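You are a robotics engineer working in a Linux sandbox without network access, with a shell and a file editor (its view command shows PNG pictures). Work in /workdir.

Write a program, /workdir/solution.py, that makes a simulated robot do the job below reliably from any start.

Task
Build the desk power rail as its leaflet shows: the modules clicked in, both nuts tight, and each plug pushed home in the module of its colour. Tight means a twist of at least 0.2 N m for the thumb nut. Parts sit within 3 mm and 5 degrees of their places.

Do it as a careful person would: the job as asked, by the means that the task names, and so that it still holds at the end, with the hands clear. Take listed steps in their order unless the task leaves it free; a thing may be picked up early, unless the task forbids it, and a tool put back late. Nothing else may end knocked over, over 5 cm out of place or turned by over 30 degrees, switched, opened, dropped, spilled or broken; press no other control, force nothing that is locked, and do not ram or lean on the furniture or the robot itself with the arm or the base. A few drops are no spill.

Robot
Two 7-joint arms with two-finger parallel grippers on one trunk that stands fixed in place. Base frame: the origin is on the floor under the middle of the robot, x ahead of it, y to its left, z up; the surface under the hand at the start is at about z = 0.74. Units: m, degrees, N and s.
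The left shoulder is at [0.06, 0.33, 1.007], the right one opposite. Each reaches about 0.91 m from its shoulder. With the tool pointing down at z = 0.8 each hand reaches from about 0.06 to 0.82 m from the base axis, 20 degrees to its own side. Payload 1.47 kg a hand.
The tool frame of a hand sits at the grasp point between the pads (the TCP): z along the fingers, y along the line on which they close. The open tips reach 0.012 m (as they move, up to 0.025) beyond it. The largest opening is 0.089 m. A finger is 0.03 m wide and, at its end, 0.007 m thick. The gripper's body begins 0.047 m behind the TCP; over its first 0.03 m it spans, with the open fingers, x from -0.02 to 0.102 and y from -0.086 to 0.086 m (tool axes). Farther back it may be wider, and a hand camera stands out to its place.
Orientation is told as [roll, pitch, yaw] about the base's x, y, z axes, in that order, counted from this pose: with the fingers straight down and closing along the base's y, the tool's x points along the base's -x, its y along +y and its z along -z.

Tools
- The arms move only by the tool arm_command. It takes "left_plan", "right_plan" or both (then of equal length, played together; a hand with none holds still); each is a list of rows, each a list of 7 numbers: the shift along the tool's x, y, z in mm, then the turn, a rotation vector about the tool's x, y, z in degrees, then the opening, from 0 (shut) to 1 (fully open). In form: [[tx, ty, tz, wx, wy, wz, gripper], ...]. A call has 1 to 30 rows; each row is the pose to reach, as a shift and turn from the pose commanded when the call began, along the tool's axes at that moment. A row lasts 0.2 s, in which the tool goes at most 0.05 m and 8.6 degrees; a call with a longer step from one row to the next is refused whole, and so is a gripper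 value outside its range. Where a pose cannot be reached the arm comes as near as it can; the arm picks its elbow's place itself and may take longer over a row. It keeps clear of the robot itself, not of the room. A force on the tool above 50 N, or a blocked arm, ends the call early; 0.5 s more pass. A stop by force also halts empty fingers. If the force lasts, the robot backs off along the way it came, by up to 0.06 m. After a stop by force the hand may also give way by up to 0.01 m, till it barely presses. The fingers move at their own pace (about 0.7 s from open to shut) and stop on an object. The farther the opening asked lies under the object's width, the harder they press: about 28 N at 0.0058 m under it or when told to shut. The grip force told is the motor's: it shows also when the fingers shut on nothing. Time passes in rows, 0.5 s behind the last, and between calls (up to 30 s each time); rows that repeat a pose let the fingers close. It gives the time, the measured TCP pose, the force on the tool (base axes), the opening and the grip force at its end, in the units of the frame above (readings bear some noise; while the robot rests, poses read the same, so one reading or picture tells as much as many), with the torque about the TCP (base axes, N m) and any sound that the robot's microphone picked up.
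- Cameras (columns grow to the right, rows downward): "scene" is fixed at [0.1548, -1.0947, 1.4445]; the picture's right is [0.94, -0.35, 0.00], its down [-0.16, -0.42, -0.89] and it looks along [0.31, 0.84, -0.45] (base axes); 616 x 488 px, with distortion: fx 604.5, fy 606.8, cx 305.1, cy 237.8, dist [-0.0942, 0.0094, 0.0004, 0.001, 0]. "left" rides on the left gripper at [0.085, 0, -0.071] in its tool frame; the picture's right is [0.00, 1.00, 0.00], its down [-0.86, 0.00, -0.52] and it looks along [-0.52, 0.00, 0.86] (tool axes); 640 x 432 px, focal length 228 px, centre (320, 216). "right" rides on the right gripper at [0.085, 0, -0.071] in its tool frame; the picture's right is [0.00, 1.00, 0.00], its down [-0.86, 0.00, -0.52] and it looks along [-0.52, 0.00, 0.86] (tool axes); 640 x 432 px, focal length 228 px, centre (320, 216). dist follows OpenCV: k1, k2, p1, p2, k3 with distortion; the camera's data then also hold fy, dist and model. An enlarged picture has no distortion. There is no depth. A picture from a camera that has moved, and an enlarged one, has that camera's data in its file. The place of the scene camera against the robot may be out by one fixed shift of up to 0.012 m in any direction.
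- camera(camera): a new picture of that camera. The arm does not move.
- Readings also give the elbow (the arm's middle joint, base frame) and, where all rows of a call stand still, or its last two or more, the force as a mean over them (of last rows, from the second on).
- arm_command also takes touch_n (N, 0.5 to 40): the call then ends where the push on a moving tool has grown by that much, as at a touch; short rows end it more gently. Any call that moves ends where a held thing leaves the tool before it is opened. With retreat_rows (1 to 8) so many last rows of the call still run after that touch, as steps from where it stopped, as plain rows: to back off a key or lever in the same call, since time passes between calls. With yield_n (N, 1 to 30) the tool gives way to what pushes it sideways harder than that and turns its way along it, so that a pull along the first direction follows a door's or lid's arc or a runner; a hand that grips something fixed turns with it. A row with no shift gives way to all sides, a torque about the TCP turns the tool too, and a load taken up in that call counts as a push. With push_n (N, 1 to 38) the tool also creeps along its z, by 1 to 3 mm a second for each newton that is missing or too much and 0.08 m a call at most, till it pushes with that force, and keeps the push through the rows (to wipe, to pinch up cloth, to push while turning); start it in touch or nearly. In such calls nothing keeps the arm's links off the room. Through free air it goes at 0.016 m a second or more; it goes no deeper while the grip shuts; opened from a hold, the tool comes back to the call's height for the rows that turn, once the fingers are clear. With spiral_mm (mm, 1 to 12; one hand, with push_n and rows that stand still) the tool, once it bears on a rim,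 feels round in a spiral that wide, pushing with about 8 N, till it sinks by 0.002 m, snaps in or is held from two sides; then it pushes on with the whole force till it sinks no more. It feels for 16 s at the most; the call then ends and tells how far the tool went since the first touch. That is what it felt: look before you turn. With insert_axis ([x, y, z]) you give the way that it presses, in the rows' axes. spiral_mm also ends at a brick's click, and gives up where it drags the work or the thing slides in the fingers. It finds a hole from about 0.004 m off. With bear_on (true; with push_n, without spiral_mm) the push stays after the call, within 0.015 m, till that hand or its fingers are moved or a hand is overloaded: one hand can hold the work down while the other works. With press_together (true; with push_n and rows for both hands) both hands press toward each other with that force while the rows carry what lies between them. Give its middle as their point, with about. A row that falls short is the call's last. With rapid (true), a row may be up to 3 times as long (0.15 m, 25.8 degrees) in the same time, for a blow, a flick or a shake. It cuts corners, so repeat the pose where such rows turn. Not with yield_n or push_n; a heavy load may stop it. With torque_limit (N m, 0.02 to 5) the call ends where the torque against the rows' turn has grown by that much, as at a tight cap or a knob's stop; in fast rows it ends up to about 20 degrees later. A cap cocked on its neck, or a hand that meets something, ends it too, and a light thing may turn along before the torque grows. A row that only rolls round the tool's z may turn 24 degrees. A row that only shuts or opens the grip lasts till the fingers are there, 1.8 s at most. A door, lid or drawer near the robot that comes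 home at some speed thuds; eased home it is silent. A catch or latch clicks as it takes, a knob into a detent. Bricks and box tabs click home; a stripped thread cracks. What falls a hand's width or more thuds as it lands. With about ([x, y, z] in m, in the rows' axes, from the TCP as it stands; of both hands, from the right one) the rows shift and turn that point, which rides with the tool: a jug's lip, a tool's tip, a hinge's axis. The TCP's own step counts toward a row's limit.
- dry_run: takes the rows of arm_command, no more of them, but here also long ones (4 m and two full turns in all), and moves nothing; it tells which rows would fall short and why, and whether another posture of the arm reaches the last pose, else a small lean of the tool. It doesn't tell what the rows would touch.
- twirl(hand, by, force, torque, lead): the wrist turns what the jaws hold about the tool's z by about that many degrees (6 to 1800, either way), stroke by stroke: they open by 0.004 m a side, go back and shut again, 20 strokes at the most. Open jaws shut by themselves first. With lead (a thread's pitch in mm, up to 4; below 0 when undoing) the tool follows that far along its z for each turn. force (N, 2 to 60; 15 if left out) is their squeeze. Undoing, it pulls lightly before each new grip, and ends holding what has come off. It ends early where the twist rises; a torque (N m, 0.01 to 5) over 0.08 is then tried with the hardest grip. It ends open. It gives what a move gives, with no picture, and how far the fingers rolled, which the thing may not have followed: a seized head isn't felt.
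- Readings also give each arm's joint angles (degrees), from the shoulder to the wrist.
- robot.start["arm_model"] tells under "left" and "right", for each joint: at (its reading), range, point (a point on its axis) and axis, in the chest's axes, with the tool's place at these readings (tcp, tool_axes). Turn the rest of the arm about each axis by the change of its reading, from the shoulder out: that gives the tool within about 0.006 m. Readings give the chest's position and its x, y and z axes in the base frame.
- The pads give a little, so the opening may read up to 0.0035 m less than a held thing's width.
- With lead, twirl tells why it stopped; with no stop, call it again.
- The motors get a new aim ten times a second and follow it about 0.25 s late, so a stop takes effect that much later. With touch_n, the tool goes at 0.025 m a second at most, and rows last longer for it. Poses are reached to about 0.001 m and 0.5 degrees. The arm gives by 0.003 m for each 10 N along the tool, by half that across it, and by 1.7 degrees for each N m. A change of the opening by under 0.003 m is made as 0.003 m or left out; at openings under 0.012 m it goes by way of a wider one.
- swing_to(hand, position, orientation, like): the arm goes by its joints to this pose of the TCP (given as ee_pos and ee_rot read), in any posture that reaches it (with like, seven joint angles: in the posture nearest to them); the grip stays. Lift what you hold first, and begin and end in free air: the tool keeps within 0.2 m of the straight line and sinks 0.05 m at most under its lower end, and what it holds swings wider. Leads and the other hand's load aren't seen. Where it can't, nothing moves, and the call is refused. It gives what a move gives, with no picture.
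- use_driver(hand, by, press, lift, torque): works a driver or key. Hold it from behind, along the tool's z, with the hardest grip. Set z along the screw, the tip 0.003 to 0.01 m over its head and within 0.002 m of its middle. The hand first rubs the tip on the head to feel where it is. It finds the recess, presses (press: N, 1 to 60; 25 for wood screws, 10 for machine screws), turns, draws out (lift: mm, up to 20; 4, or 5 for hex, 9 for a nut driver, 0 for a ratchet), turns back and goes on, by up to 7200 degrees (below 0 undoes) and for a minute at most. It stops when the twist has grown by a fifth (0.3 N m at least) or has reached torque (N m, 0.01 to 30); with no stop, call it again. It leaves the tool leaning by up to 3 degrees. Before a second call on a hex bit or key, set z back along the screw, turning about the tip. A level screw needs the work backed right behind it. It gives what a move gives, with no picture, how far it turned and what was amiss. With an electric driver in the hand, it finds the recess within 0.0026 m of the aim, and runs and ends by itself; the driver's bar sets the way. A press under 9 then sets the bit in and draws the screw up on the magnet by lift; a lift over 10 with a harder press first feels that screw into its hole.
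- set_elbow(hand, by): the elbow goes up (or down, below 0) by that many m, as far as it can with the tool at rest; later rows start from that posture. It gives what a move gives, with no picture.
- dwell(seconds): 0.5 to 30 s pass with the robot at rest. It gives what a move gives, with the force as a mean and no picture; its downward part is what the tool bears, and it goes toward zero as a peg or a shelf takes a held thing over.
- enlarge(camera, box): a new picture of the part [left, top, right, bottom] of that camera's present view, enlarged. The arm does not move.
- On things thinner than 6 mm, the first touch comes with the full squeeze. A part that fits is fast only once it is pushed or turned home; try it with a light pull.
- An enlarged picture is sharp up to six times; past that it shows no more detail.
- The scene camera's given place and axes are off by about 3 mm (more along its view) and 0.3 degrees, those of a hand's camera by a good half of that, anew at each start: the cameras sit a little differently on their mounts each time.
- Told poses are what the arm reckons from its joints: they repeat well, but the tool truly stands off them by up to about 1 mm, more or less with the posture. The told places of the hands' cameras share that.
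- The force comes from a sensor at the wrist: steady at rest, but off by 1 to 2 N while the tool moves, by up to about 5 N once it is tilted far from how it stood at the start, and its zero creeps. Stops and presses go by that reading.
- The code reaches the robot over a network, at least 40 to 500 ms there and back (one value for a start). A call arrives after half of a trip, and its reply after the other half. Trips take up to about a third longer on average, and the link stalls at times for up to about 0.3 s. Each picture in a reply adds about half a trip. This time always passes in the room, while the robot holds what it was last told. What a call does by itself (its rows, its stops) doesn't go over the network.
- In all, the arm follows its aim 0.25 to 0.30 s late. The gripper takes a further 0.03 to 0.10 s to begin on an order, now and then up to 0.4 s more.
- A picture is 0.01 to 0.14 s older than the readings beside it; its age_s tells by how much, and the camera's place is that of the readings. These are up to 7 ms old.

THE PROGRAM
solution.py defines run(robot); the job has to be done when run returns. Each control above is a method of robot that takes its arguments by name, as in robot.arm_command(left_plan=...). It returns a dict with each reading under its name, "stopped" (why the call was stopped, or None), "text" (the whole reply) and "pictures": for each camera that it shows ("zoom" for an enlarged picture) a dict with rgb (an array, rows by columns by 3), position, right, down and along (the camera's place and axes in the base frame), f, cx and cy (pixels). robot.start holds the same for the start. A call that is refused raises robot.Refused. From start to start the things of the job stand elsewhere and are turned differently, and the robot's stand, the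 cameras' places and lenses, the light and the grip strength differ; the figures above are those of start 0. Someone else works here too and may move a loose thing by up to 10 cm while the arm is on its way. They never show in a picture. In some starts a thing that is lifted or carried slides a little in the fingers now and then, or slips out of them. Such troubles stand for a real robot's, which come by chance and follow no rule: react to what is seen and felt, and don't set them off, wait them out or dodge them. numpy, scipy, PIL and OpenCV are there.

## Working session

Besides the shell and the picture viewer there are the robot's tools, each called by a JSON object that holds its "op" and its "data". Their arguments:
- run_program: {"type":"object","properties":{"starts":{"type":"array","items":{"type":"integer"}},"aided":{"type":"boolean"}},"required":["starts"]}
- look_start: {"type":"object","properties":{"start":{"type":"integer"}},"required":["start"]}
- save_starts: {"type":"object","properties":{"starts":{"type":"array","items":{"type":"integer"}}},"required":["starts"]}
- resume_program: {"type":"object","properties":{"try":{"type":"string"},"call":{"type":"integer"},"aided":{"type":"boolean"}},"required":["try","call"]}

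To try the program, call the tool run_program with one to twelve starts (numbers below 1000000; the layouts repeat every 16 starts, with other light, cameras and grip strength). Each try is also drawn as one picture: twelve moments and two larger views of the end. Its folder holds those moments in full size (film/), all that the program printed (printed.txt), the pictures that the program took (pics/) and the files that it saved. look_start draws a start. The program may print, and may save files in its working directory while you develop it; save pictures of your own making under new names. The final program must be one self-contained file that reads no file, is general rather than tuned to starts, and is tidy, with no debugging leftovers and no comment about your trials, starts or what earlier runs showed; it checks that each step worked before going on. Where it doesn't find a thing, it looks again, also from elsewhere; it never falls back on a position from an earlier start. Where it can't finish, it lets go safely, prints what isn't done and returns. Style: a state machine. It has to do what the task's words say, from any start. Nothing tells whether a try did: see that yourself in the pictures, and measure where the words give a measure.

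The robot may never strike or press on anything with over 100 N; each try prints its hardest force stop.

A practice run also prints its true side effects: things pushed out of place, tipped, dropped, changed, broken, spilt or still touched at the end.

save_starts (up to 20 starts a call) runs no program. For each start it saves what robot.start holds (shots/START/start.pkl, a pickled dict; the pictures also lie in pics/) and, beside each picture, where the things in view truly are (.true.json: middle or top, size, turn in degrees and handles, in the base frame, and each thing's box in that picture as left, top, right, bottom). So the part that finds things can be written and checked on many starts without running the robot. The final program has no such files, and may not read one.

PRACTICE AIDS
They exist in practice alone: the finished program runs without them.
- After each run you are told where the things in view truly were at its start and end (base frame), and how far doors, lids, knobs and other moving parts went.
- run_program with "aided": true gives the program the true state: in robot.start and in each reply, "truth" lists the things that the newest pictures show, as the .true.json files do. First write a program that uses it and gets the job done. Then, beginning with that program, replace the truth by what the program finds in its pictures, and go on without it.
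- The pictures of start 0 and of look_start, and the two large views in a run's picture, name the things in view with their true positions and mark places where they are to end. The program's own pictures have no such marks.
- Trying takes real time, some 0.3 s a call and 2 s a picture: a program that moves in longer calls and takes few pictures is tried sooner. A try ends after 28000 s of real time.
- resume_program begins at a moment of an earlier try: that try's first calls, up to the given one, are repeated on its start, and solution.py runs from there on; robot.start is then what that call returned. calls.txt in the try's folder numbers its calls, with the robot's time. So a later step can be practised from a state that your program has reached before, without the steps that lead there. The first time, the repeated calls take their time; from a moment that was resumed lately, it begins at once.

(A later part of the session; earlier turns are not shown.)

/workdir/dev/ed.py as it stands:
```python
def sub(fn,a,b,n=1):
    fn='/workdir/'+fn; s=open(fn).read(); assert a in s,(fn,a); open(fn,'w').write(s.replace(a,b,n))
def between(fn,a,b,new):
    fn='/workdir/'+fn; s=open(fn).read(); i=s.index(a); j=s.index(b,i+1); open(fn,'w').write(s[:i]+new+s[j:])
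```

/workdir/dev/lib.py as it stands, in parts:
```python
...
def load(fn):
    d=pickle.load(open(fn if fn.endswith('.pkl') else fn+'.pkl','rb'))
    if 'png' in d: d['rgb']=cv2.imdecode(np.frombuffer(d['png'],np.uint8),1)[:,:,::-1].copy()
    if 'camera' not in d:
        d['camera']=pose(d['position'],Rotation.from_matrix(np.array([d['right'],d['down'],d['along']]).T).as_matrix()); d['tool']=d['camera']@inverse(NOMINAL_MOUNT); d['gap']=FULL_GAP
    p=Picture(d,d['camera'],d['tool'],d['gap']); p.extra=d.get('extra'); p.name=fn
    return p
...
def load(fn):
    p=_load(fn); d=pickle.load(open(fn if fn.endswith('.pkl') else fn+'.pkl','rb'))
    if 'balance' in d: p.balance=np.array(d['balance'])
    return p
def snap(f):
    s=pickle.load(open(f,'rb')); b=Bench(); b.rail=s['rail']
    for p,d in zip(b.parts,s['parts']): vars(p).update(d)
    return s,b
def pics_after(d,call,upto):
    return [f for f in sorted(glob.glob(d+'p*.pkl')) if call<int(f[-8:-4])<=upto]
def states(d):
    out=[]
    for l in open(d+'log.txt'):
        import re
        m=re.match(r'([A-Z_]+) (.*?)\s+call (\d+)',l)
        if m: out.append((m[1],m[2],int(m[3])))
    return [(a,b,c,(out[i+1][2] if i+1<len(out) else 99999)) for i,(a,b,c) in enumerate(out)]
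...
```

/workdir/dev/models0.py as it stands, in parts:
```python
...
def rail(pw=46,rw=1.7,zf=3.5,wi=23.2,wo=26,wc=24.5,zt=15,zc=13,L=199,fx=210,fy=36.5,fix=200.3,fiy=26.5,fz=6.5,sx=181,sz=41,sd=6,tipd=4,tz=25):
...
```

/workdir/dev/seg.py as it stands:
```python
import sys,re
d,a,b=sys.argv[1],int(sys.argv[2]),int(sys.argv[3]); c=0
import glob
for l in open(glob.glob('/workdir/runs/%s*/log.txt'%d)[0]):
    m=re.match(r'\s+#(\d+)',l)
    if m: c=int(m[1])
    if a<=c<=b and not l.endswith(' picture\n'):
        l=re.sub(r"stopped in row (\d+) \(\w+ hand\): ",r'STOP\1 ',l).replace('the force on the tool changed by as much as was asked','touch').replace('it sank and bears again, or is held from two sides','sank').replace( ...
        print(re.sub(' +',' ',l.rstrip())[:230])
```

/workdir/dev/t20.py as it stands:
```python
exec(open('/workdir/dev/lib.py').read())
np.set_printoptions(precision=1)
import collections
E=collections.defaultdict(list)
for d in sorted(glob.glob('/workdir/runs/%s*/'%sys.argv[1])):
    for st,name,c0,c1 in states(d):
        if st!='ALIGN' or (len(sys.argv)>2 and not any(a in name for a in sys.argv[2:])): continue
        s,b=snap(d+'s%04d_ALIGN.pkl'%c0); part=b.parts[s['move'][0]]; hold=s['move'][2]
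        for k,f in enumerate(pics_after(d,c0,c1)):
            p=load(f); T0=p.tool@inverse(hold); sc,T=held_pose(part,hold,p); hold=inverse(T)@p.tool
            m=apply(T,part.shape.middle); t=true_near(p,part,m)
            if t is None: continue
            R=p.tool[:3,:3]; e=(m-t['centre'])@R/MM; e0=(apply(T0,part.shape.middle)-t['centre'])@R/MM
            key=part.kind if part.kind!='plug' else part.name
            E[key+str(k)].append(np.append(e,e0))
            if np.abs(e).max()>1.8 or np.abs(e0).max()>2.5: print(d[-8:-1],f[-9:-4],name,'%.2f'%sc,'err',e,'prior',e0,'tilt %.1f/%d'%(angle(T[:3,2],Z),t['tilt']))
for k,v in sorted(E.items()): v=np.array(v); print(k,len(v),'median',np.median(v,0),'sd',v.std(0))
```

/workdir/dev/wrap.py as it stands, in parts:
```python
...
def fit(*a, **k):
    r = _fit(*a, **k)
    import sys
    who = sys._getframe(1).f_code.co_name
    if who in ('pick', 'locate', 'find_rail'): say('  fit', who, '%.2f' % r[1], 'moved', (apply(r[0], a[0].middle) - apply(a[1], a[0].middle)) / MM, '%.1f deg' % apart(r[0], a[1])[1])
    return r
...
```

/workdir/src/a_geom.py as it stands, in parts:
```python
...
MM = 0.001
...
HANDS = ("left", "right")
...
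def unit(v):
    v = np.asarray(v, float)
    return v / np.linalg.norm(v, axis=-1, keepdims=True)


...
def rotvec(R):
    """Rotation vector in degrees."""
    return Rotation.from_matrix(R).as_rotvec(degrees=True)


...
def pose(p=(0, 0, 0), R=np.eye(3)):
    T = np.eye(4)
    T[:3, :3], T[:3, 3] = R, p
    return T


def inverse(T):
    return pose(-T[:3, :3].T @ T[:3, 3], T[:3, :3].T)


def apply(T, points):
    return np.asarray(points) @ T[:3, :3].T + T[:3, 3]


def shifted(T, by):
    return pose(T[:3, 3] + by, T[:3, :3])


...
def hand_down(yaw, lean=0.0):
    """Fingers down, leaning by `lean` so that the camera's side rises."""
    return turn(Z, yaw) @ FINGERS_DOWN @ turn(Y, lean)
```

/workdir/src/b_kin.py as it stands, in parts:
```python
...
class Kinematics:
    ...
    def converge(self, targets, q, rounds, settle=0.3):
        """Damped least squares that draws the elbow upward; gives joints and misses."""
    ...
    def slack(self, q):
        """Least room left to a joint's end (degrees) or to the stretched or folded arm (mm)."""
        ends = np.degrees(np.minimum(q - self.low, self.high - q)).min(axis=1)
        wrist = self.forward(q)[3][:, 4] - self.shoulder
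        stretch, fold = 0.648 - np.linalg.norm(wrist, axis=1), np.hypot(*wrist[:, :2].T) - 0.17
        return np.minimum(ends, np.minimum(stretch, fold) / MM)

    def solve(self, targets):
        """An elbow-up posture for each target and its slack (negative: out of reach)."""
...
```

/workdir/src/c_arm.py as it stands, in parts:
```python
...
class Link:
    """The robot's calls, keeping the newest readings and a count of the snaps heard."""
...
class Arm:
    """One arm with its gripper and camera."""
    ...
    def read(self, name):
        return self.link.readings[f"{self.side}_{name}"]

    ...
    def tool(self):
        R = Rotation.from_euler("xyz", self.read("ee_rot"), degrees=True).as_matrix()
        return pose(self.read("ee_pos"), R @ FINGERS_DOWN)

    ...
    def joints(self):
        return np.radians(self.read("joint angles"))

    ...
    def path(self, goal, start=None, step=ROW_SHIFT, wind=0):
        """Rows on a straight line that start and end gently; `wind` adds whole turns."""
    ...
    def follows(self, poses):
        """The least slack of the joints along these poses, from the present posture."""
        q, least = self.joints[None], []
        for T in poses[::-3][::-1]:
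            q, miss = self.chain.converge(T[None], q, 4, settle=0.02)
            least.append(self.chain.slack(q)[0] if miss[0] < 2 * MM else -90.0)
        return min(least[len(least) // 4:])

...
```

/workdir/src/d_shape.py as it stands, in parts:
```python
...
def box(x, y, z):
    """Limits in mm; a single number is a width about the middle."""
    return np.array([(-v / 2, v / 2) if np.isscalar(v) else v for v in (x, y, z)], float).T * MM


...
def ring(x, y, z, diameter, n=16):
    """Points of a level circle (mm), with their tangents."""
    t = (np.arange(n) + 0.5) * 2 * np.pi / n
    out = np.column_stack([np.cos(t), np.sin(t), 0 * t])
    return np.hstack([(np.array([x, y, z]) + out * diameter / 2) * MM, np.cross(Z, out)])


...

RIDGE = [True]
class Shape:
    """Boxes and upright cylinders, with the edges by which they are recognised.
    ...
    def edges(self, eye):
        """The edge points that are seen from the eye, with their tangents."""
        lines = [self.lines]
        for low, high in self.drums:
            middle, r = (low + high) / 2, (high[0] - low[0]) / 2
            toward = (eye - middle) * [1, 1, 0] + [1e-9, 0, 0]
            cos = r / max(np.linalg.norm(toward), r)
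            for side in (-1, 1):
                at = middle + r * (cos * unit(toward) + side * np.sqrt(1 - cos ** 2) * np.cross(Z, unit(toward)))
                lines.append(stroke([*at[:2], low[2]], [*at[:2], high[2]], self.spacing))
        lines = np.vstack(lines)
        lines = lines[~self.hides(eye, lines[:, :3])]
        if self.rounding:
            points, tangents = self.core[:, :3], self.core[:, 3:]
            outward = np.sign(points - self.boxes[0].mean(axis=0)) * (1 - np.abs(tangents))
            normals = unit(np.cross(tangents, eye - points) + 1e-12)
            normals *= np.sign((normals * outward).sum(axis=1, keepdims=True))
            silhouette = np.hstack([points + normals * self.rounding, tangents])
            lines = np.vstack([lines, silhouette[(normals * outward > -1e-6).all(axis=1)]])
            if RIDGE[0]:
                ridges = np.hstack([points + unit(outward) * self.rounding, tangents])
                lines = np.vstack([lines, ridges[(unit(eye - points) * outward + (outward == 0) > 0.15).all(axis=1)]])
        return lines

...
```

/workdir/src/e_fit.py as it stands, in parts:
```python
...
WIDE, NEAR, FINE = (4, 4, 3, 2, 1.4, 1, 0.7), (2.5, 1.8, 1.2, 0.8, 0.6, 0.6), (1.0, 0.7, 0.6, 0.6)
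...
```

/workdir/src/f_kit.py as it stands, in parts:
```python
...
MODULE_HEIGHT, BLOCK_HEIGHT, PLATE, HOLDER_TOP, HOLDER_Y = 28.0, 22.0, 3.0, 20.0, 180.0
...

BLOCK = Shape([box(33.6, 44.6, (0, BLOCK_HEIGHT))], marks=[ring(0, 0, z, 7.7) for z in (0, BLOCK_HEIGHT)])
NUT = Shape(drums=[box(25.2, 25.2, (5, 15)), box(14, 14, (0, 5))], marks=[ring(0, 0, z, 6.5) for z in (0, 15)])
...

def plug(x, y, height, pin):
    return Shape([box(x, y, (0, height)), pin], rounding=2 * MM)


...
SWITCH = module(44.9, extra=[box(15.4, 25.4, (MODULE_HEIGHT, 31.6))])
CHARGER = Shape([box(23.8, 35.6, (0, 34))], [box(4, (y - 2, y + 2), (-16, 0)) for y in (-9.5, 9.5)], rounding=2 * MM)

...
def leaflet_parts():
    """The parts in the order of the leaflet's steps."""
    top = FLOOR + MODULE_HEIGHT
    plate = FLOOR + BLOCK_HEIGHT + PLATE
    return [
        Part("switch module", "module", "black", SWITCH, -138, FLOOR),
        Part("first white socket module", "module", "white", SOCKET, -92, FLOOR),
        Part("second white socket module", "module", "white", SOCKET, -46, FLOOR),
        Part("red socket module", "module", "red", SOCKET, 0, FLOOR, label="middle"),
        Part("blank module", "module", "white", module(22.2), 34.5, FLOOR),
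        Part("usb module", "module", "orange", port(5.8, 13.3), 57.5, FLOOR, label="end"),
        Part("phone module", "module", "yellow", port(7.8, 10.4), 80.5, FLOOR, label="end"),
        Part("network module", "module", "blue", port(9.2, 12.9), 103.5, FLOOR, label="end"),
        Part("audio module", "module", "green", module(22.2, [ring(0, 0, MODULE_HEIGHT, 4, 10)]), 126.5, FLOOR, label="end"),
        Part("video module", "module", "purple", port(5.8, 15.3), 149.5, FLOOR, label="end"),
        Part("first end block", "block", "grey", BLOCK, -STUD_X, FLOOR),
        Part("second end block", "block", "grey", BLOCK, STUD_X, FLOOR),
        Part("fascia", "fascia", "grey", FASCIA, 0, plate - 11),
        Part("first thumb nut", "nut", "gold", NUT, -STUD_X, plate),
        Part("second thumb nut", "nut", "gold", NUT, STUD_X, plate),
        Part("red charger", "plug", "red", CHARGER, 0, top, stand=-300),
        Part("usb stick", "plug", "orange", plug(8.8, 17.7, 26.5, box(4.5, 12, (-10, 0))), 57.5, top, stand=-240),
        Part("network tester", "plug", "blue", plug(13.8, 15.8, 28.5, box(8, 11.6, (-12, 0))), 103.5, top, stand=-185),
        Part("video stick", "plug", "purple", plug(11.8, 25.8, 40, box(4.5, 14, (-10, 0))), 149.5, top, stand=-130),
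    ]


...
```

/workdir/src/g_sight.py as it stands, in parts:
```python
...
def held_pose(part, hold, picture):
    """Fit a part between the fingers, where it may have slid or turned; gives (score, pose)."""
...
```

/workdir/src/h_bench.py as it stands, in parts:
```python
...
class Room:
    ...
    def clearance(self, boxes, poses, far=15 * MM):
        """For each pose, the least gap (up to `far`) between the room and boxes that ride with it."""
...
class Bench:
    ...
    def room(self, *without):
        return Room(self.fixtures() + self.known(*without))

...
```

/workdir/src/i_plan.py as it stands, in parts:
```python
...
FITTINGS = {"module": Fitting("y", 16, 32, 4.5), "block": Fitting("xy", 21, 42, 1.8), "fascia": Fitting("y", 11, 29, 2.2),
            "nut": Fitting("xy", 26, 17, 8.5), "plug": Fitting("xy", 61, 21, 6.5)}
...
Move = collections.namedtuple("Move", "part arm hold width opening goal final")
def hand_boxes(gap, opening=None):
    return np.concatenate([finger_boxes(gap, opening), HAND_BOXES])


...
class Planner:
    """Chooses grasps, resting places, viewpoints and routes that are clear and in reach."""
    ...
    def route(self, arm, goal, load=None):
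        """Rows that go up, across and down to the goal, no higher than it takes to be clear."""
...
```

View /workdir/view/show.png

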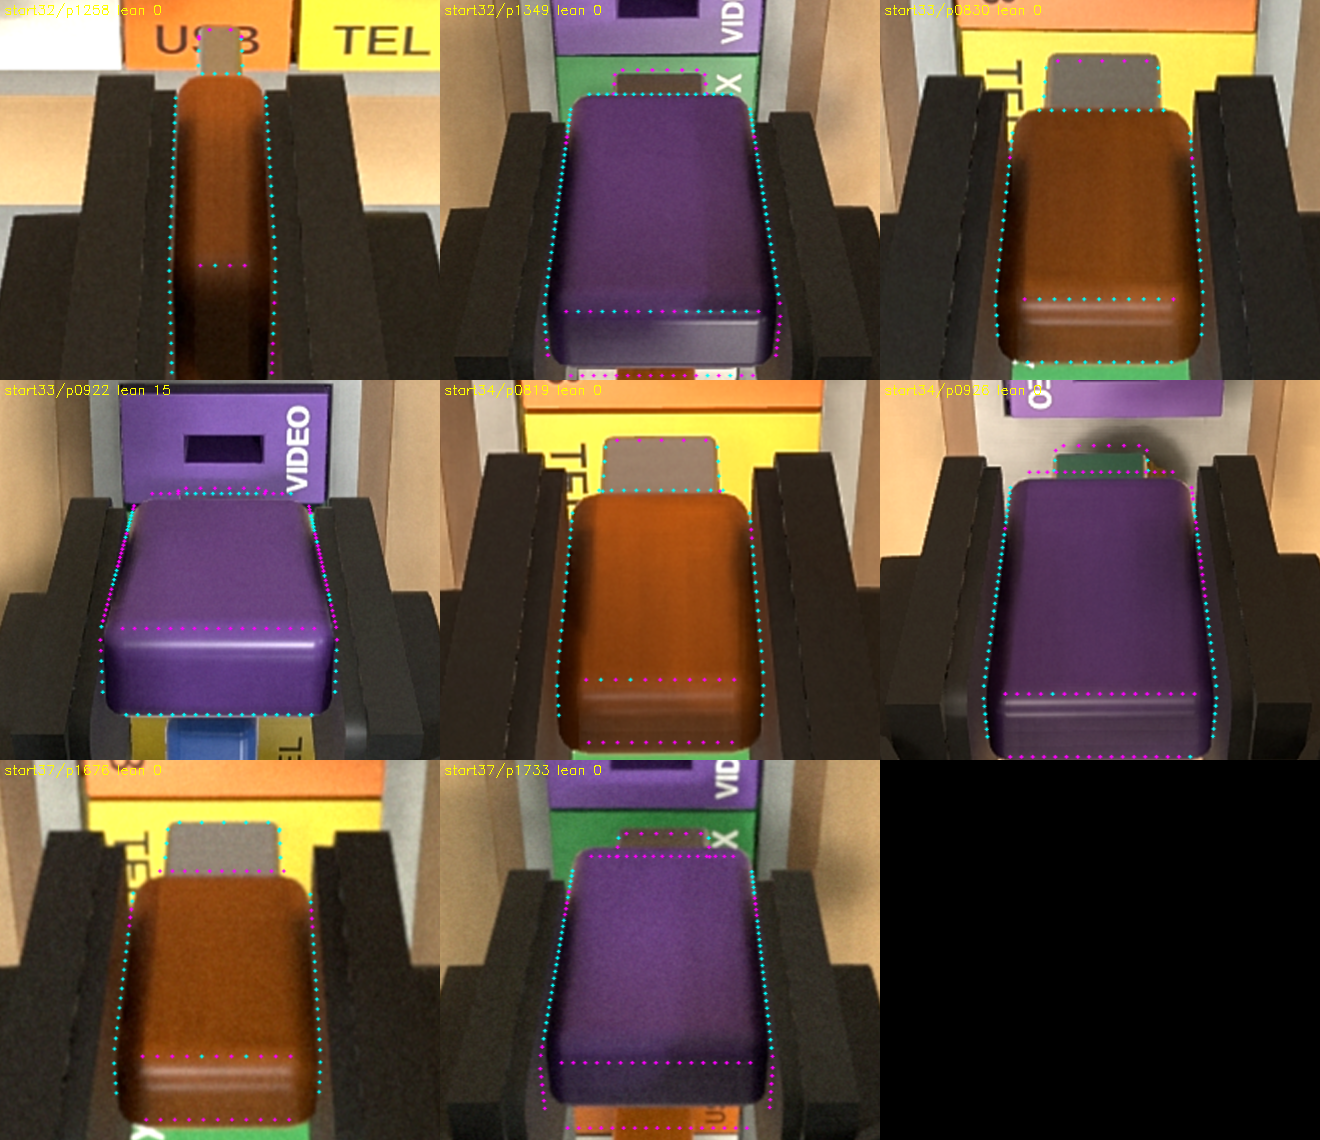

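```bash
cd /workdir && export OMP_NUM_THREADS=1 OPENBLAS_NUM_THREADS=1; python3 - <<'E'
exec(open('/workdir/dev/ed.py').read())
sub('src/d_shape.py','''            if RIDGE[0]:
                ridges = np.hstack([points + unit(outward) * self.rounding, tangents])
                lines = np.vstack([lines, ridges[(unit(eye - points) * outward + (outward == 0) > 0.15).all(axis=1)]])
''','')
sub('src/d_shape.py','RIDGE = [True]\n','')
sub('src/f_kit.py','BLOCK = Shape([box(33.6, 44.6, (0, BLOCK_HEIGHT))], marks=[ring(0, 0, z, 7.7) for z in (0, BLOCK_HEIGHT)])',
 'BLOCK = Shape([box(33.5, 44.5, (2.2, BLOCK_HEIGHT)), box(30, 41, (0, 2.2))], marks=[ring(0, 0, z, 7.6) for z in (0, BLOCK_HEIGHT)])')
sub('src/f_kit.py','''def plug(x, y, height, pin):
    return Shape([box(x, y, (0, height)), pin], rounding=2 * MM)''','''def plug(x, y, height, rounding, pin):
    return Shape([box(x, y, (0, height)), pin], rounding=rounding * MM)''')
sub('src/f_kit.py','box(23.8, 35.6, (0, 34))], [box(4, (y - 2, y + 2), (-16, 0)) for y in (-9.5, 9.5)], rounding=2 * MM)','box(24, 35.9, (0, 34.1))], [box(4, (y - 2, y + 2), (-16, 0)) for y in (-9.5, 9.5)], rounding=3.3 * MM)')
sub('src/f_kit.py','plug(8.8, 17.7, 26.5, ','plug(8.9, 17.6, 27.3, 2.5, ')
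sub('src/f_kit.py','plug(13.8, 15.8, 28.5, ','plug(13.3, 15.4, 29.1, 1.9, ')
sub('src/f_kit.py','plug(11.8, 25.8, 40, ','plug(11.5, 25.5, 40.6, 2.7, ')
E
python3 dev/t22.py 012 block charger | grep -v arm;  python3 dev/t20.py 012 block charger; grep -h -A6 -E "^ALIGN (usb stick|video stick|network tester)" runs/012*/log.txt | grep held_pose
```

```text
block            16 median [-0.5  0.1  0.6 -0.1  0.2  0.6 -0.2 -0.   0. ] sd [0.7 0.4 0.4]
red charger      4 median [-0.9 -0.6  0.8 -0.7 -0.8  0.3 -0.4  0.3  0.4] sd [0.2 0.4 0.3]
start33 p0588 first end block 0.69 err [-0.4 -0.3  0.4] prior [ 0.9 -0.2 -4.2] tilt 2.8/2
start34 p0572 first end block 0.72 err [-0.5  0.7  0.5] prior [ 1.   0.8 -3.1] tilt 0.7/1
start37 p1357 second end block 0.65 err [-0.7 -0.3  0.4] prior [ 2.2 -0.2 -4.9] tilt 4.2/3
start37 p1383 second end block 0.67 err [ 0.1 -0.6 -0.2] prior [ 3.  -0.5 -4.1] tilt 4.1/3
start37 p1447 second end block 0.71 err [-2.   0.5  0.5] prior [-2.1  0.4 -2. ] tilt 1.6/2
block0 16 median [-0.5  0.1  0.5  0.4  0.  -0.5] sd [0.8 0.4 0.4 1.3 0.4 1.9]
block1 16 median [-0.5  0.1  0.5 -0.4  0.1  0.4] sd [0.6 0.4 0.6 0.7 0.4 0.6]
red charger0 4 median [-0.8 -0.7  0.5 -0.6 -0.7  0.5] sd [0.6 0.6 0.3 0.7 0.6 0.2]
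red charger1 4 median [-1.1 -0.4  0.8 -1.2 -0.4  0.9] sd [0.3 0.5 0.3 0.4 0.5 0.2]
  held_pose 0.75 shift(tool) [-0.1 -0.  -0.2] r[ 0.  0. -0.]
  held_pose 0.78 shift(tool) [-6.3  0.   2.6] r[ 0.  11.1 -0. ]
  held_pose 0.78 shift(tool) [-1.4 -0.   2. ] r[ 0.  -0.5 -0. ]
  held_pose 0.83 shift(tool) [-0.1 -0.   0. ] r[-0.   0.4  0. ]
  held_pose 0.82 shift(tool) [-3.4 -0.   1.8] r[-0.  4.  0.]
  held_pose 0.56 shift(tool) [-2.2 -0.   2. ] r[ 0.   1.2 -0. ]
  held_pose 0.85 shift(tool) [-2.2 -0.1  0.2] r[ 0.   3.5 -0. ]
  held_pose 0.79 shift(tool) [-4.3 -0.1  1.1] r[-0.   6.1 -0. ]
  held_pose 0.83 shift(tool) [-0.2  0.2 -0. ] r[ 0.1 -0.   0. ]
  held_pose 0.78 shift(tool) [-4.4  0.1  3.4] r[ 0.1  5.9 -0. ]
  held_pose 0.82 shift(tool) [-2.1 -0.   1. ] r[ 0.1  0.3 -0. ]
  held_pose 0.76 shift(tool) [-3.1 -0.1  1.5] r[ 0.  3. -0.]
  held_pose 0.74 shift(tool) [-4.4 -0.1  2.5] r[-0.   5.7 -0. ]
  held_pose 0.71 shift(tool) [-1.1 -0.   4.1] r[-0.  -0.5  0. ]
```

```bash
cd /workdir && export OMP_NUM_THREADS=1 OPENBLAS_NUM_THREADS=1; cat > dev/t26.py <<'E'
exec(open('/workdir/dev/lib.py').read())
np.set_printoptions(precision=1)
for d in sorted(glob.glob('/workdir/runs/%s*/'%sys.argv[1])):
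    for st,name,c0,c1 in states(d):
        if st not in('ALIGN',) or (len(sys.argv)>2 and not any(a in name for a in sys.argv[2:])): continue
        s,b=snap(d+'s%04d_%s.pkl'%(c0,st)); part=b.parts[s['move'][0]]; hold=h0=s['move'][2]; out=''
        for k,f in enumerate(pics_after(d,c0,c1)):
            p=load(f); T0=p.tool@inverse(hold); sc,T=held_pose(part,hold,p)
            s0=fit(part.shape,T0,[p],NEAR,(1,0.4,1,0.5,1.5,0.5),lambda _:[(p.fingers,p.tool,-0.3*MM)],p.tool[:3,:3])[1]
            hold=inverse(T)@p.tool; D=inverse(p.tool)@T@h0; tip=np.array([0,0,part.shape.bounds[0,2]])
            out+=' | %.2f/%.2f tip %s rot %.1f'%(s0,sc,(apply(inverse(hold),tip)-apply(inverse(h0),tip))[[0,2]]/MM,rotvec(D[:3,:3])[1])
        print(d[-8:-1],c0,'%-14s'%name[:14],out)
E
python3 dev/t26.py 012 stick tester charger nut
```

```text
start32 1149 first thumb nu  | 0.76/0.87 tip [-0.1  0.1] rot 0.1 | 0.78/0.89 tip [-0.1  0.1] rot 0.2
start32 1184 second thumb n  | 0.76/0.88 tip [-0.5 -0.5] rot -0.1 | 0.78/0.90 tip [-0.5 -0.6] rot -0.3
start32 1227 red charger     | 0.64/0.74 tip [-0.5  0.3] rot -0.4 | 0.63/0.72 tip [-0.4  0.4] rot -0.2
start32 1256 usb stick       | 0.66/0.76 tip [0. 0.] rot -0.0 | 0.67/0.77 tip [0.1 0. ] rot -0.0
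start32 1285 network tester  | 0.78/0.90 tip [0.3 0.3] rot 0.1 | 0.79/0.90 tip [0.4 0.4] rot 0.2
start32 1347 video stick     | 0.72/0.83 tip [-0.2  0.7] rot -0.7 | 0.70/0.80 tip [-0.5  1. ] rot -1.1
start33 704 first thumb nu  | 0.64/0.74 tip [-0.1 -0.2] rot -0.1 | 0.66/0.76 tip [-0.1 -0.3] rot -0.1
start33 742 second thumb n  | 0.78/0.89 tip [ 0.2 -0. ] rot -0.2 | 0.80/0.92 tip [ 0.2 -0.1] rot -0.3
start33 792 red charger     | 0.61/0.70 tip [-0.1 -0.1] rot 0.0 | 0.62/0.71 tip [ 0.  -0.2] rot 0.1
start33 828 usb stick       | 0.77/0.89 tip [0.2 0.3] rot 0.0 | 0.76/0.88 tip [0.2 0.3] rot 0.1
start33 864 network tester  | 0.80/0.92 tip [0.1 0.1] rot 0.0 | 0.79/0.91 tip [0.1 0. ] rot 0.1
start33 920 video stick     | 0.61/0.70 tip [-0.7 -0.2] rot -0.7 | 0.65/0.75 tip [-1.  -0.1] rot -1.0
start34 699 first thumb nu  | 0.65/0.75 tip [ 0.2 -0. ] rot -0.3 | 0.68/0.78 tip [ 0.2 -0.1] rot -0.5
start34 737 second thumb n  | 0.84/0.97 tip [0.3 0.5] rot 0.0 | 0.87/1.00 tip [0.3 0.6] rot 0.1
start34 782 red charger     | 0.59/0.68 tip [-0.1 -0.3] rot 0.2 | 0.60/0.69 tip [ 0.3 -0.4] rot 0.5
start34 817 usb stick       | 0.77/0.89 tip [ 0.1 -0.3] rot 0.4 | 0.76/0.87 tip [ 0.1 -0.3] rot 0.6
start34 854 network tester 
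start34 872 network tester 
start34 893 network tester  | 0.67/0.84 tip [0.4 2.5] rot 3.6 | 0.85/0.98 tip [0.3 2.7] rot 3.3
start34 924 video stick     | 0.80/0.92 tip [-0.5 -0.2] rot -0.2 | 0.79/0.91 tip [-0.6 -0.2] rot -0.3
start37 1558 first thumb nu  | 0.67/0.78 tip [0.2 0. ] rot -0.2 | 0.72/0.83 tip [ 0.3 -0.1] rot -0.3
start37 1595 second thumb n  | 0.60/0.72 tip [ 1.4 -1.2] rot -0.8 | 0.70/0.81 tip [ 1.4 -1.2] rot -0.8
start37 1640 red charger     | 0.56/0.65 tip [-0.   0.3] rot -0.2 | 0.53/0.61 tip [0.1 0.3] rot 0.0
start37 1674 usb stick       | 0.65/0.76 tip [-0.9  1.2] rot 1.5 | 0.70/0.81 tip [-1.   1.3] rot 1.4
start37 1702 network tester  | 0.72/0.83 tip [-0.   0.2] rot -0.1 | 0.73/0.84 tip [-0.1  0.3] rot -0.0
start37 1731 video stick     | 0.35/0.67 tip [-0.3  3.1] rot -0.7 | 0.71/0.81 tip [-0.5  3.1] rot -1.0
```

```bash
cd /workdir && python3 dev/seg.py 012_start37 19 40 | grep -v examine | cut -c1-150; echo; python3 dev/seg.py 012_start34 436 448| cut -c1-170; echo; python3 dev/seg.py 012_start34 846 856| cut -c1-170; echo; python3 dev/seg.py 012_start37 490 503| cut -c1-230
```

```text
 #20 t42 l arm9 [465.4 164. 878. ] [0.2,14.8,180.0] F [0.2,0.1,0.2] gap 89.0
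 fit find_rail 0.49 moved [-0.2 1.1 -0.9] 0.3 deg
 rail [529.3 115.7 757.7] r[ -0. -0. -90.]
SURVEY call 21 t42 real 39
 #22 t47 l arm17 [ 587.9 123. 1007.8] [0.3,15.1,-89.8] F [0.8,0.4,0.6] gap 89.0
 #24 t50 l arm9 [ 587. 262.7 1007.5] [0.3,15.0,-89.9] F [0.9,0.2,0.6] gap 89.0
 #26 t53 l arm9 [ 586.4 402.7 1007.4] [0.3,15.0,-89.9] F [0.7,0.2,0.5] gap 89.0
 #28 t56 l arm9 [ 586.2 532.9 1007.3] [0.2,15.0,-90.0] F [0.7,0.2,0.5] gap 89.0
 #30 t61 l arm17 [359.7 420. 999.9] [-0.1,-0.2,-179.8] F [-0.1,0.3,0.0] gap 89.0
 #31 t64 r arm3 [ 360. -419.7 1009.2] [0.1,0.1,-179.9] F [0.0,-0.2,0.4] gap 89.0
 #32 t65 r swi0 [ 359.8 -419.8 1000. ] [0.1,0.0,-179.9] F [0.3,-0.2,0.4] gap 89.0
 !!SETBACK SURVEY there is no way to the pose
RECOVER call 32 t65 real 60
SURVEY call 32 t65 real 60
 #33 t68 r arm3 [ 359.3 -420.2 1010.3] [0.1,0.1,-179.9] F [0.3,0.0,0.1] gap 89.0
 #34 t69 r swi0 [ 359.8 -420.1 1000.5] [0.1,0.1,-179.9] F [-0.2,0.1,0.1] gap 89.0
 !!SETBACK SURVEY there is no way to the pose
RECOVER call 34 t69 real 66
SURVEY call 34 t69 real 66
 #35 t72 r arm3 [ 359.5 -420.1 1010.3] [0.1,0.1,-179.9] F [-0.4,0.1,0.2] gap 89.0
 #36 t73 r swi0 [ 359.9 -420.5 1000.1] [0.1,0.0,-179.9] F [0.2,0.1,0.5] gap 89.0
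 !!SETBACK SURVEY there is no way to the pose
RECOVER call 36 t73 real 72
SURVEY call 36 t73 real 72
 #37 t77 r arm3 [ 359.7 -420.2 1009.8] [0.1,0.1,-179.9] F [0.0,0.0,0.0] gap 89.0
 #38 t78 r swi0 [ 359.7 -420.3 999.8] [0.0,0.0,-179.9] F [0.1,0.3,0.3] gap 89.0
 !!SETBACK SURVEY there is no way to the pose
RECOVER call 38 t78 real 80
SURVEY call 38 t78 real 80
 #39 t84 r arm19 [ 532.5 93.8 1014.6] [0.1,15.1,119.7] F [0.2,-0.1,0.8] gap 89.0

 #436 t898 r arm9 [321.9 -14.8 862.3] [-0.1,15.2,179.9] F [-1.1,0.3,-0.2] gap 88.8
 examine audio module 0.49 [381.1 68.2 753. ] tilt 0
 located [381.1 68.2 753. ] tilt 0 head 150 True
PLAN audio module call 437 t898 real 1366
 move audio module left final w45 lean 0>0 goal [ 529.5 -111.6 761.8] r[ -0. -0. -90.2]
PICK audio module call 437 t898 real 1367
 #438 t904 r arm16 [ 360.2 -420. 1000.5] [0.0,-0.1,-180.0] F [-1.3,0.4,-0.2] gap 88.8
 #439 t907 l arm15 [372.9 72.5 821. ] [0.0,-0.1,149.6] F [0.3,-0.1,0.1] gap 58.8
 fit pick 0.81 moved [ 0.4 0.2 -0. ] 0.2 deg
 #441 t909 l arm4 [374.1 72.9 801.3] [0.0,-0.1,149.5] F [0.6,-0.5,0.0] gap 58.8
 #442 t910 l arm6 {T: 5} [373.7 72.8 775.4] [0.0,-0.1,149.6] F [0.6,-0.8,0.1] gap 58.8
 #443 t912 l arm1 [373.7 72.8 775.6] [0.0,-0.1,149.6] F [0.3,-1.0,0.4] gap 44.8
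 #444 t914 l arm5 [373.6 73. 798. ] [0.0,-0.1,149.6] F [0.9,-0.4,-0.1] gap 44.8
ALIGN audio module call 444 t914 real 1379
 !!SETBACK ALIGN audio module there is no way to the pose
RECOVER audio module call 444 t914 real 1379
 #445 t916 l arm5 [373.5 73.2 828. ] [0.0,-0.1,149.6] F [0.7,-0.4,0.3] gap 44.8
 held_pose 0.90 shift(tool) [-0.3 -0. 0. ] r[ 0.1 -0. -0.1]
SET_DOWN audio module call 446 t916 real 1382
 #447 t919 l arm7 [377.3 19.1 800.1] [-0.1,0.2,149.6] F [0.3,0.0,-0.2] gap 44.8
 held_pose 0.89 shift(tool) [-0.1 -0. 0.1] r[ 0. -0. -0.]

 #847 t1988 l arm9 [647.8 120. 893.5] [0.0,14.8,179.9] F [-0.2,-1.1,-1.2] gap 88.8
 located [711.4 199.6 784.9] tilt 0 head -90 True
PLAN network tester call 848 t1988 real 3159
 move network tester left final w14 lean 0>0 goal [529.6 -88.6 789.7] r[ -0. -0. -90.2]
PICK network tester call 848 t1988 real 3161
 #849 t1993 l arm8 [711. 199. 855.1] [-0.1,0.1,179.9] F [0.3,-0.1,-0.5] gap 27.7
 fit pick 0.82 moved [-1.2 1.2 0.1] 0.1 deg
 #851 t1995 l arm4 [709.9 200.7 835.1] [-0.2,0.2,179.9] F [0.6,-0.3,0.1] gap 27.7
 #852 t1997 l arm6 {T: 5} [710.3 201.2 810.1] [-0.2,0.2,179.9] F [0.6,-0.1,-0.2] gap 27.7
 #853 t1998 l arm1 [710.3 201. 810.3] [-0.1,0.2,179.9] F [0.6,-0.5,0.3] gap 14.0
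 #854 t1999 l arm5 [710.4 200.8 832.2] [-0.1,0.2,179.9] F [0.8,0.2,-0.6] gap 14.0
ALIGN network tester call 854 t1999 real 3173
 !!SETBACK ALIGN network tester there is no way to the pose
RECOVER network tester call 854 t1999 real 3174
 #855 t2002 l arm5 [710.3 200.8 862.5] [-0.2,0.2,179.9] F [0.6,0.1,-0.1] gap 14.0
 held_pose 0.79 shift(tool) [-4.3 -0.1 1.1] r[-0. 6.1 -0. ]
SET_DOWN network tester call 856 t2002 real 3177

 #490 t1099 r arm6 [377.5 103.9 814.4] [0.2,60.1,-119.7] F [-1.7,-0.2,0.5] gap 57.3
CHOOSE usb module call 490 t1099 real 1713
LOCATE usb module call 490 t1099 real 1713
 #491 t1104 r arm18 [319.6 35.6 863.4] [0.0,15.1,-180.0] F [0.1,1.1,0.4] gap 57.3
 #492 t1105 r arm1 [319.7 35.5 863.3] [0.0,15.1,-179.9] F [0.1,0.9,0.6] gap 89.0
 #494 t1108 r arm9 [319.5 195.6 862.7] [0.2,14.9,-179.9] F [0.1,0.8,0.6] gap 89.0
 examine usb module 0.40 [381. 111.1 754. ] tilt 0
 located [381. 111.1 754. ] tilt 0 head -120 True
PLAN usb module call 495 t1108 real 1723
 move usb module left final w45 lean 0>0 goal [529.3 58.2 762.7] r[ -0. -0. -90.]
PICK usb module call 495 t1108 real 1724
 #496 t1114 r arm8 [318.9 194.3 911.1] [-0.4,15.1,-179.9] F [-0.2,0.7,0.2] gap 89.0 ['right hand out of reach,approached as far as the arm can: row 5 (row 5: joint 6 at its end (1 is at the shoulder); short by 0.009 m and 0.0 degr
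 !!SETBACK PICK usb module a pose was out of reach
RECOVER usb module call 496 t1114 real 1728
 #497 t1115 r arm6 [319.3 193.3 928. ] [-1.1,15.5,-179.9] F [-0.1,1.0,0.3] gap 89.0 ['right hand out of reach,approached as far as the arm can: row 4 (row 4: joint 6 at its end (1 is at the shoulder); short by 0.017 m and 1.0 degr
 !!SETBACK RECOVER usb module a pose was out of reach
RECOVER usb module call 497 t1115 real 1729
 #498 t1117 r arm6 [317.1 190.9 944.2] [-1.7,15.7,-179.7] F [-0.5,1.2,0.5] gap 89.0 ['right hand out of reach,approached as far as the arm can: row 4 (row 4: joint 6 at its end (1 is at the shoulder); short by 0.018 m and 1.0 degr
 !!SETBACK RECOVER usb module a pose was out of reach
RECOVER usb module call 498 t1117 real 1731
 #499 t1118 r arm6 [316.8 189.2 961.4] [-2.4,15.7,-179.9] F [0.0,1.1,0.7] gap 89.0 ['right hand out of reach,approached as far as the arm can: row 4 (row 4: joint 6 at its end (1 is at the shoulder); short by 0.018 m and 1.0 degre
 !!SETBACK RECOVER usb module a pose was out of reach
RECOVER usb module call 499 t1118 real 1732
CHOOSE usb module call 499 t1118 real 1732
LOCATE usb module call 499 t1118 real 1732
 #500 t1121 r arm9 [336.5 175. 828.6] [-0.1,15.5,-179.9] F [-0.2,0.9,0.7] gap 89.0
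 #502 t1124 r arm9 [333.9 15.7 829.8] [0.3,14.8,179.8] F [0.1,0.8,0.6] gap 89.0
 examine usb module 0.50 [381.1 111. 754.1] tilt 0
 located [381.1 111. 754.1] tilt 0 head -120 True
PLAN usb module call 503 t1124 real 1738
 move usb module left final w45 lean 0>0 goal [529.3 58.2 762.7] r[ -0. -0. -90.]
PICK usb module call 503 t1124 real 1739
```

```bash
cd /workdir && export OMP_NUM_THREADS=1 OPENBLAS_NUM_THREADS=1; head -c 1500 runs/012_start34/calls.txt; cat > dev/t27.py <<'E'
exec(open('/workdir/dev/lib.py').read())
np.set_printoptions(precision=1)
st=pickle.load(open('/workdir/shots/2/start.pkl','rb'))
class R: start=st
link=Link(R); arms=[Arm(link,s) for s in HANDS]
print(np.degrees(arms[0].chain.low),np.degrees(arms[0].chain.high)); print(np.degrees(arms[1].chain.low),np.degrees(arms[1].chain.high))
def setup(f):
    s,b=snap(f)
    for a,d in zip(arms,s['arms']):
        vars(a).update(d); q,sl=a.chain.solve([a.aim]); link.readings[a.side+'_joint angles']=np.degrees(q[0]); link.readings[a.side+'_finger_gap']=a.opening
        print(a.side,np.degrees(q[0]),sl)
    return s,b,Planner(b,arms)
for f in ('runs/012_start34/s0444_ALIGN.pkl','runs/012_start34/s0854_ALIGN.pkl'):
    s,b,pl=setup(f); m=Move(b.parts[s['move'][0]],arms[s['move'][1]],*s['move'][2:]); a=m.arm
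    goal=shifted(m.goal@m.hold,(FITTINGS[m.part.kind].entry+16)*MM*Z); q,sl=a.chain.solve([goal]); print('goal',np.degrees(q[0]),sl)
    for wind in (0,-1,1):
        for lift in (0,0.04,0.1):
            top=min(a.aim[2,3],goal[2,3])+lift; up,over=(shifted(T,max(top-T[2,3],0)*Z) for T in (a.aim,goal))
            rows=a.path(over,up,0.025,wind); qq=a.joints[None]; out=[]
            for T in rows[::-3][::-1]:
                qq,miss=a.chain.converge(T[None],qq,4,settle=0.02); out.append((round(float(a.chain.slack(qq)[0])),round(float(miss[0]/MM))))
            print(wind,lift,out,np.degrees(qq[0]))
E
python3 dev/t27.py
```

```text
1 3.2 s swing_to
2 6.4 s swing_to
3 9.8 s arm_command
4 9.9 s enlarge
5 10.0 s enlarge
6 13.6 s arm_command
7 17.0 s arm_command
8 17.1 s enlarge
9 17.2 s enlarge
10 20.3 s arm_command
11 20.4 s camera
12 23.9 s arm_command
13 24.0 s enlarge
14 26.5 s arm_command
15 26.6 s enlarge
16 29.7 s arm_command
17 32.7 s arm_command
18 32.8 s enlarge
19 35.3 s arm_command
20 35.3 s enlarge
21 39.7 s arm_command
22 39.8 s enlarge
23 42.3 s arm_command
24 42.3 s enlarge
25 44.8 s arm_command
26 44.9 s enlarge
27 47.4 s arm_command
28 47.5 s enlarge
29 51.6 s arm_command
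30 55.6 s arm_command
31 55.7 s enlarge
32 58.2 s arm_command
33 58.3 s enlarge
34 60.8 s arm_command
35 60.8 s enlarge
36 63.3 s arm_command
37 63.4 s enlarge
38 90.9 s arm_command
39 93.4 s arm_command
40 93.4 s enlarge
41 95.9 s arm_command
42 96.0 s enlarge
43 101.8 s arm_command
44 101.9 s enlarge
45 103.4 s arm_command
46 105.2 s arm_command
47 106.8 s arm_command
48 108.4 s arm_command
49 114.3 s arm_command
50 114.4 s enlarge
51 115.8 s arm_command
52 115.8 s enlarge
53 117.0 s arm_command
54 119.2 s arm_command
55 120.9 s arm_command
56 121.7 s arm_command
57 128.9 s arm_command
58 129.9 s arm_command
59 131.0 s arm_command
60 132.6 s arm_command
61 133.6 s arm_command
62 150.8 s arm_command
63 151.7 s arm_command
64 152.8 s arm_command
65 154.4 s arm_command
66 156.0 s arm_command
67 157.6 s arm_command
68 158.9 s arm_command
69 159.9 s arm_command
70 161.7 s arm_command
71 162.7 s arm_command
72 166.6 s arm_co[-175. -116. -175.   -3. -175.  -95. -175.] [175. 118. 175. 181. 175. 178. 175.]
[-175. -116. -175.   -3. -175.  -95. -175.] [175. 118. 175. 181. 175. 178. 175.]
left [ 39.4   5.6   0.  142.1  -0.   32.2   9. ] [38.9]
right [-16.7 -32.3  -0.  140.9  -0.   71.4 -16.7] [40.1]
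goal [ 43.8  42.5   0.   75.8   0.   61.7 133.6] [41.4]
0 0 [(44, 0), (55, 0), (67, 0), (80, 0), (59, 0), (47, 0)] [ 52.5  43.2 -12.7  75.7   9.8  62.2 128.3]
0 0.04 [(45, 0), (56, 0), (67, 0), (80, 0), (59, 0), (46, 0)] [ 51.1  43.  -10.6  75.7   8.2  62.  129.2]
0 0.1 [(49, 0), (59, 0), (71, 0), (80, 0), (57, 0), (44, 0)] [ 48.4  39.9  -7.   71.6   4.8  68.7 131.1]
-1 0 [(41, 0), (47, 0), (52, 0), (58, 0), (64, 0), (62, 0), (40, 0), (17, 0), (-5, 0), (-27, 0), (-40, 0)] [  25.9   45.6   26.7   75.2  -20.9   64.  -215.4]
-1 0.04 [(43, 0), (48, 0), (53, 0), (59, 0), (64, 0), (60, 0), (38, 0), (16, 0), (-7, 0), (-29, 0), (-42, 0)] [  28.1   44.9   23.3   75.4  -18.2   63.4 -216.8]
-1 0.1 [(46, 0), (51, 0), (57, 0), (62, 0), (68, 0), (57, 0), (35, 0), (12, 0), (-10, 0), (-32, 0), (-45, 0)] [  32.3   41.    17.6   71.5  -12.2   69.3 -220.1]
1 0 [(40, 0), (43, 0), (45, 0), (48, 0), (51, 0), (36, 0), (13, 0), (-10, 0), (-33, 0), (-56, 0), (-79, 0), (-102, 0), (-124, 0), (-147, 0), (-170, 0), (-193, 0), (-216, 0), (-239, 0), (-263, 0), (-287, 0), (-300, 0)] [ 72.   51.4 -44.3  74.1  35.9  68.5 475.4]
1 0.04 [(42, 0), (44, 0), (47, 0), (49, 0), (52, 0), (34, 0), (11, 0), (-13, 0), (-36, 0), (-59, 0), (-82, 0), (-105, 0), (-128, 0), (-151, 0), (-174, 0), (-196, 0), (-219, 0), (-242, 0), (-266, 0), (-289, 0), (-303, 0)] [ 69.1  49.2 -38.9  74.5  31.2  66.8 477.6]
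1 0.1 [(45, 0), (48, 0), (50, 0), (53, 0), (56, 0), (33, 0), (9, 0), (-15, 0), (-39, 0), (-63, 0), (-86, 0), (-110, 0), (-133, 0), (-156, 0), (-179, 0), (-202, 0), (-225, 0), (-248, 0), (-271, 0), (-295, 0), (-308, 0)] [ 62.7  43.2 -29.5  71.1  20.9  70.9 482.9]
left [11.3 46.2 -0.  71.9 -0.1 61.8 11.3] [57.]
right [-16.7 -32.3  -0.  140.9  -0.   71.4 -16.7] [40.1]
goal [41.7 36.8  0.  83.   0.  60.2 41.5] [81.2]
0 0 [(63, 0), (78, 0), (81, 0), (82, 0), (82, 0), (81, 0)] [38.8 36.9  3.9 83.  -2.7 60.2 43. ]
0 0.04 [(56, 0), (76, 0), (83, 0), (84, 0), (83, 0), (82, 0)] [38.6 36.1  4.3 82.1 -2.8 61.8 43.1]
0 0.1 [(42, 0), (61, 0), (73, 0), (77, 0), (72, 0), (68, 0)] [38.2 33.4  4.9 76.5 -2.9 70.2 43.1]
-1 0 [(61, 0), (67, 0), (74, 0), (77, 0), (77, 0), (75, 0), (55, 0), (35, 0), (14, 0), (-7, 0), (-27, 0), (-48, 0), (-69, 0), (-90, 0), (-111, 0), (-123, 0)] [   8.2   47.8   49.    81.1  -37.1   67.9 -298.4]
-1 0.04 [(54, 0), (62, 0), (68, 0), (73, 0), (78, 0), (74, 0), (54, 0), (33, 0), (13, 0), (-8, 0), (-29, 0), (-50, 0), (-70, 0), (-91, 0), (-112, 0), (-125, 0)] [   9.1   46.1   47.8   80.5  -35.    68.7 -299.5]
-1 0.1 [(40, 0), (47, 0), (53, 0), (59, 0), (64, 0), (68, 0), (52, 0), (31, 0), (10, 0), (-11, 0), (-32, 0), (-53, 0), (-74, 0), (-95, 0), (-116, 0), (-128, 0)] [  11.9   41.3   45.3   75.3  -29.1   75.  -303. ]
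1 0 [(60, 0), (67, 0), (73, 0), (77, 0), (56, 0), (31, 0), (6, 0), (-18, 0), (-43, 0), (-68, 0), (-93, 0), (-118, 0), (-143, 0), (-169, 0), (-194, 0), (-208, 0)] [ 72.8  45.8 -44.7  81.4  33.4  66.5 383.1]
1 0.04 [(54, 0), (61, 0), (68, 0), (73, 0), (55, 0), (30, 0), (5, 0), (-20, 0), (-45, 0), (-70, 0), (-95, 0), (-120, 0), (-145, 0), (-170, 0), (-195, 0), (-210, 0)] [ 71.4  43.9 -42.7  80.8  30.8  67.1 384.5]
1 0.1 [(40, 0), (47, 0), (53, 0), (59, 0), (54, 0), (28, 0), (3, 0), (-22, 0), (-47, 0), (-72, 0), (-98, 0), (-123, 0), (-148, 0), (-174, 0), (-199, 0), (-213, 0)] [ 67.8  39.  -38.7  75.7  24.3  73.5 388.3]
```

```bash
cd /workdir && export OMP_NUM_THREADS=1 OPENBLAS_NUM_THREADS=1; python3 - <<'E'
s=open('/workdir/dev/t27.py').read()
s=s[:s.index('    for wind in')]+'''    r=pl.route(a,goal,m); print(None if r is None else len(r))
    for lift in (0,0.04,0.1,0.16):
        top=min(a.aim[2,3],goal[2,3])+lift; up,over=(shifted(T,max(top-T[2,3],0)*Z) for T in (a.aim,goal))
        across=np.array([up,*a.path(over,up,15*MM,0)]); room=b.room(m.part)
        print(lift,room.clearance(hand_boxes(*sorted([a.gap,a.opening])),across).min(),room.clearance(m.part.shape.solids,across@inverse(m.hold)).min())
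s,b,pl=setup('runs/012_start37/s0032_SURVEY.pkl'); a=arms[1]
eye=np.array([0.59,b.rail[1,3]-0.07,1.1]); turns=[hand_down(90+e,15) for e in (0,15,-15,30,-30)]
tools=np.array([pose(eye-R@a.mount[:3,3],R) for R in turns]); print(a.chain.solve(tools)[1], np.degrees(a.chain.solve(tools)[0]))
for T in tools: r=pl.route(a,T); print(r and a.follows(r))
'''
open('/workdir/dev/t27.py','w').write(s)
E
python3 dev/t27.py; python3 dev/seg.py 012_start34 425 436 | cut -c1-150
```

```text
[-175. -116. -175.   -3. -175.  -95. -175.] [175. 118. 175. 181. 175. 178. 175.]
[-175. -116. -175.   -3. -175.  -95. -175.] [175. 118. 175. 181. 175. 178. 175.]
left [ 39.4   5.6   0.  142.1  -0.   32.2   9. ] [38.9]
right [-16.7 -32.3  -0.  140.9  -0.   71.4 -16.7] [40.1]
goal [ 43.8  42.5   0.   75.8   0.   61.7 133.6] [41.4]
23
0 0.015 0.004020684849723871
0.04 0.015 0.015
0.1 0.015 0.015
0.16 0.015 0.015
left [11.3 46.2 -0.  71.9 -0.1 61.8 11.3] [57.]
right [-16.7 -32.3  -0.  140.9  -0.   71.4 -16.7] [40.1]
goal [41.7 36.8  0.  83.   0.  60.2 41.5] [81.2]
27
0 0.00169809238427939 0.007378609406641114
0.04 0.015 0.012583329132399033
0.1 0.015 0.015
0.16 0.015 0.015
left [-16.6 -32.2   0.  140.8  -0.   71.4 -16.6] [40.2]
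right [-16.7 -32.3  -0.  140.9  -0.   71.4 -16.7] [40.1]
[-1. -1. -1.  0. -1.] [[ 45.6  56.   -5.4  27.   -6.6 104.6 130.1]
 [ 46.9  54.   -3.9  30.   -9.9 102.8 117.2]
 [ 43.3  56.8  -5.   25.6  -4.5 104.6 143.5]
 [ 46.6  53.8  -0.   29.  -14.6 101.2 104.2]
 [ 40.5  56.8  -3.3  25.6  -2.9 104.1 157.3]]
None
None
None
-0.7627670317347235
None
 #425 t878 r arm6 {T: 5} [393.1 -35.1 769.7] [-0.7,-13.3,179.9] F [-1.5,0.1,-0.2] gap 58.8
 #426 t880 r arm1 [393.1 -35.2 769.6] [-0.7,-13.4,179.9] F [-1.5,0.2,-0.2] gap 44.8
 #427 t882 r arm5 [392.9 -35.4 792. ] [-0.7,-13.3,179.9] F [-1.3,-0.1,-0.4] gap 44.8
SET_DOWN audio module call 427 t882 real 1352
 #428 t886 r arm16 [372.2 73.4 793.6] [-0.4,60.3,149.7] F [-1.2,-0.2,-0.3] gap 44.8
 held_pose 0.67 shift(tool) [-1.3 0. 1.6] r[-0.1 -1.7 0.1]
 #430 t888 r arm7 {T: 3} [372.6 73.1 770.2] [-0.4,60.2,149.8] F [-1.3,0.2,0.3] gap 44.8 ['STOP7 touch']
 #431 t889 r arm1 [372.6 73.1 770.1] [-0.3,60.2,149.8] F [-1.2,0.0,-0.1] gap 57.1
 #432 t891 r arm6 [372.2 72.9 815.3] [-0.4,60.2,149.8] F [-1.1,0.0,-0.3] gap 57.1
CHOOSE audio module call 432 t891 real 1360
LOCATE audio module call 432 t891 real 1360
 #433 t894 r arm13 [322.1 145.6 862.6] [-0.2,15.1,179.8] F [-1.2,-0.1,-0.2] gap 57.1
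 #434 t895 r arm1 [322.1 145.5 862.5] [-0.1,15.1,179.8] F [-1.1,0.0,-0.2] gap 88.8
 #436 t898 r arm9 [321.9 -14.8 862.3] [-0.1,15.2,179.9] F [-1.1,0.3,-0.2] gap 88.8
```

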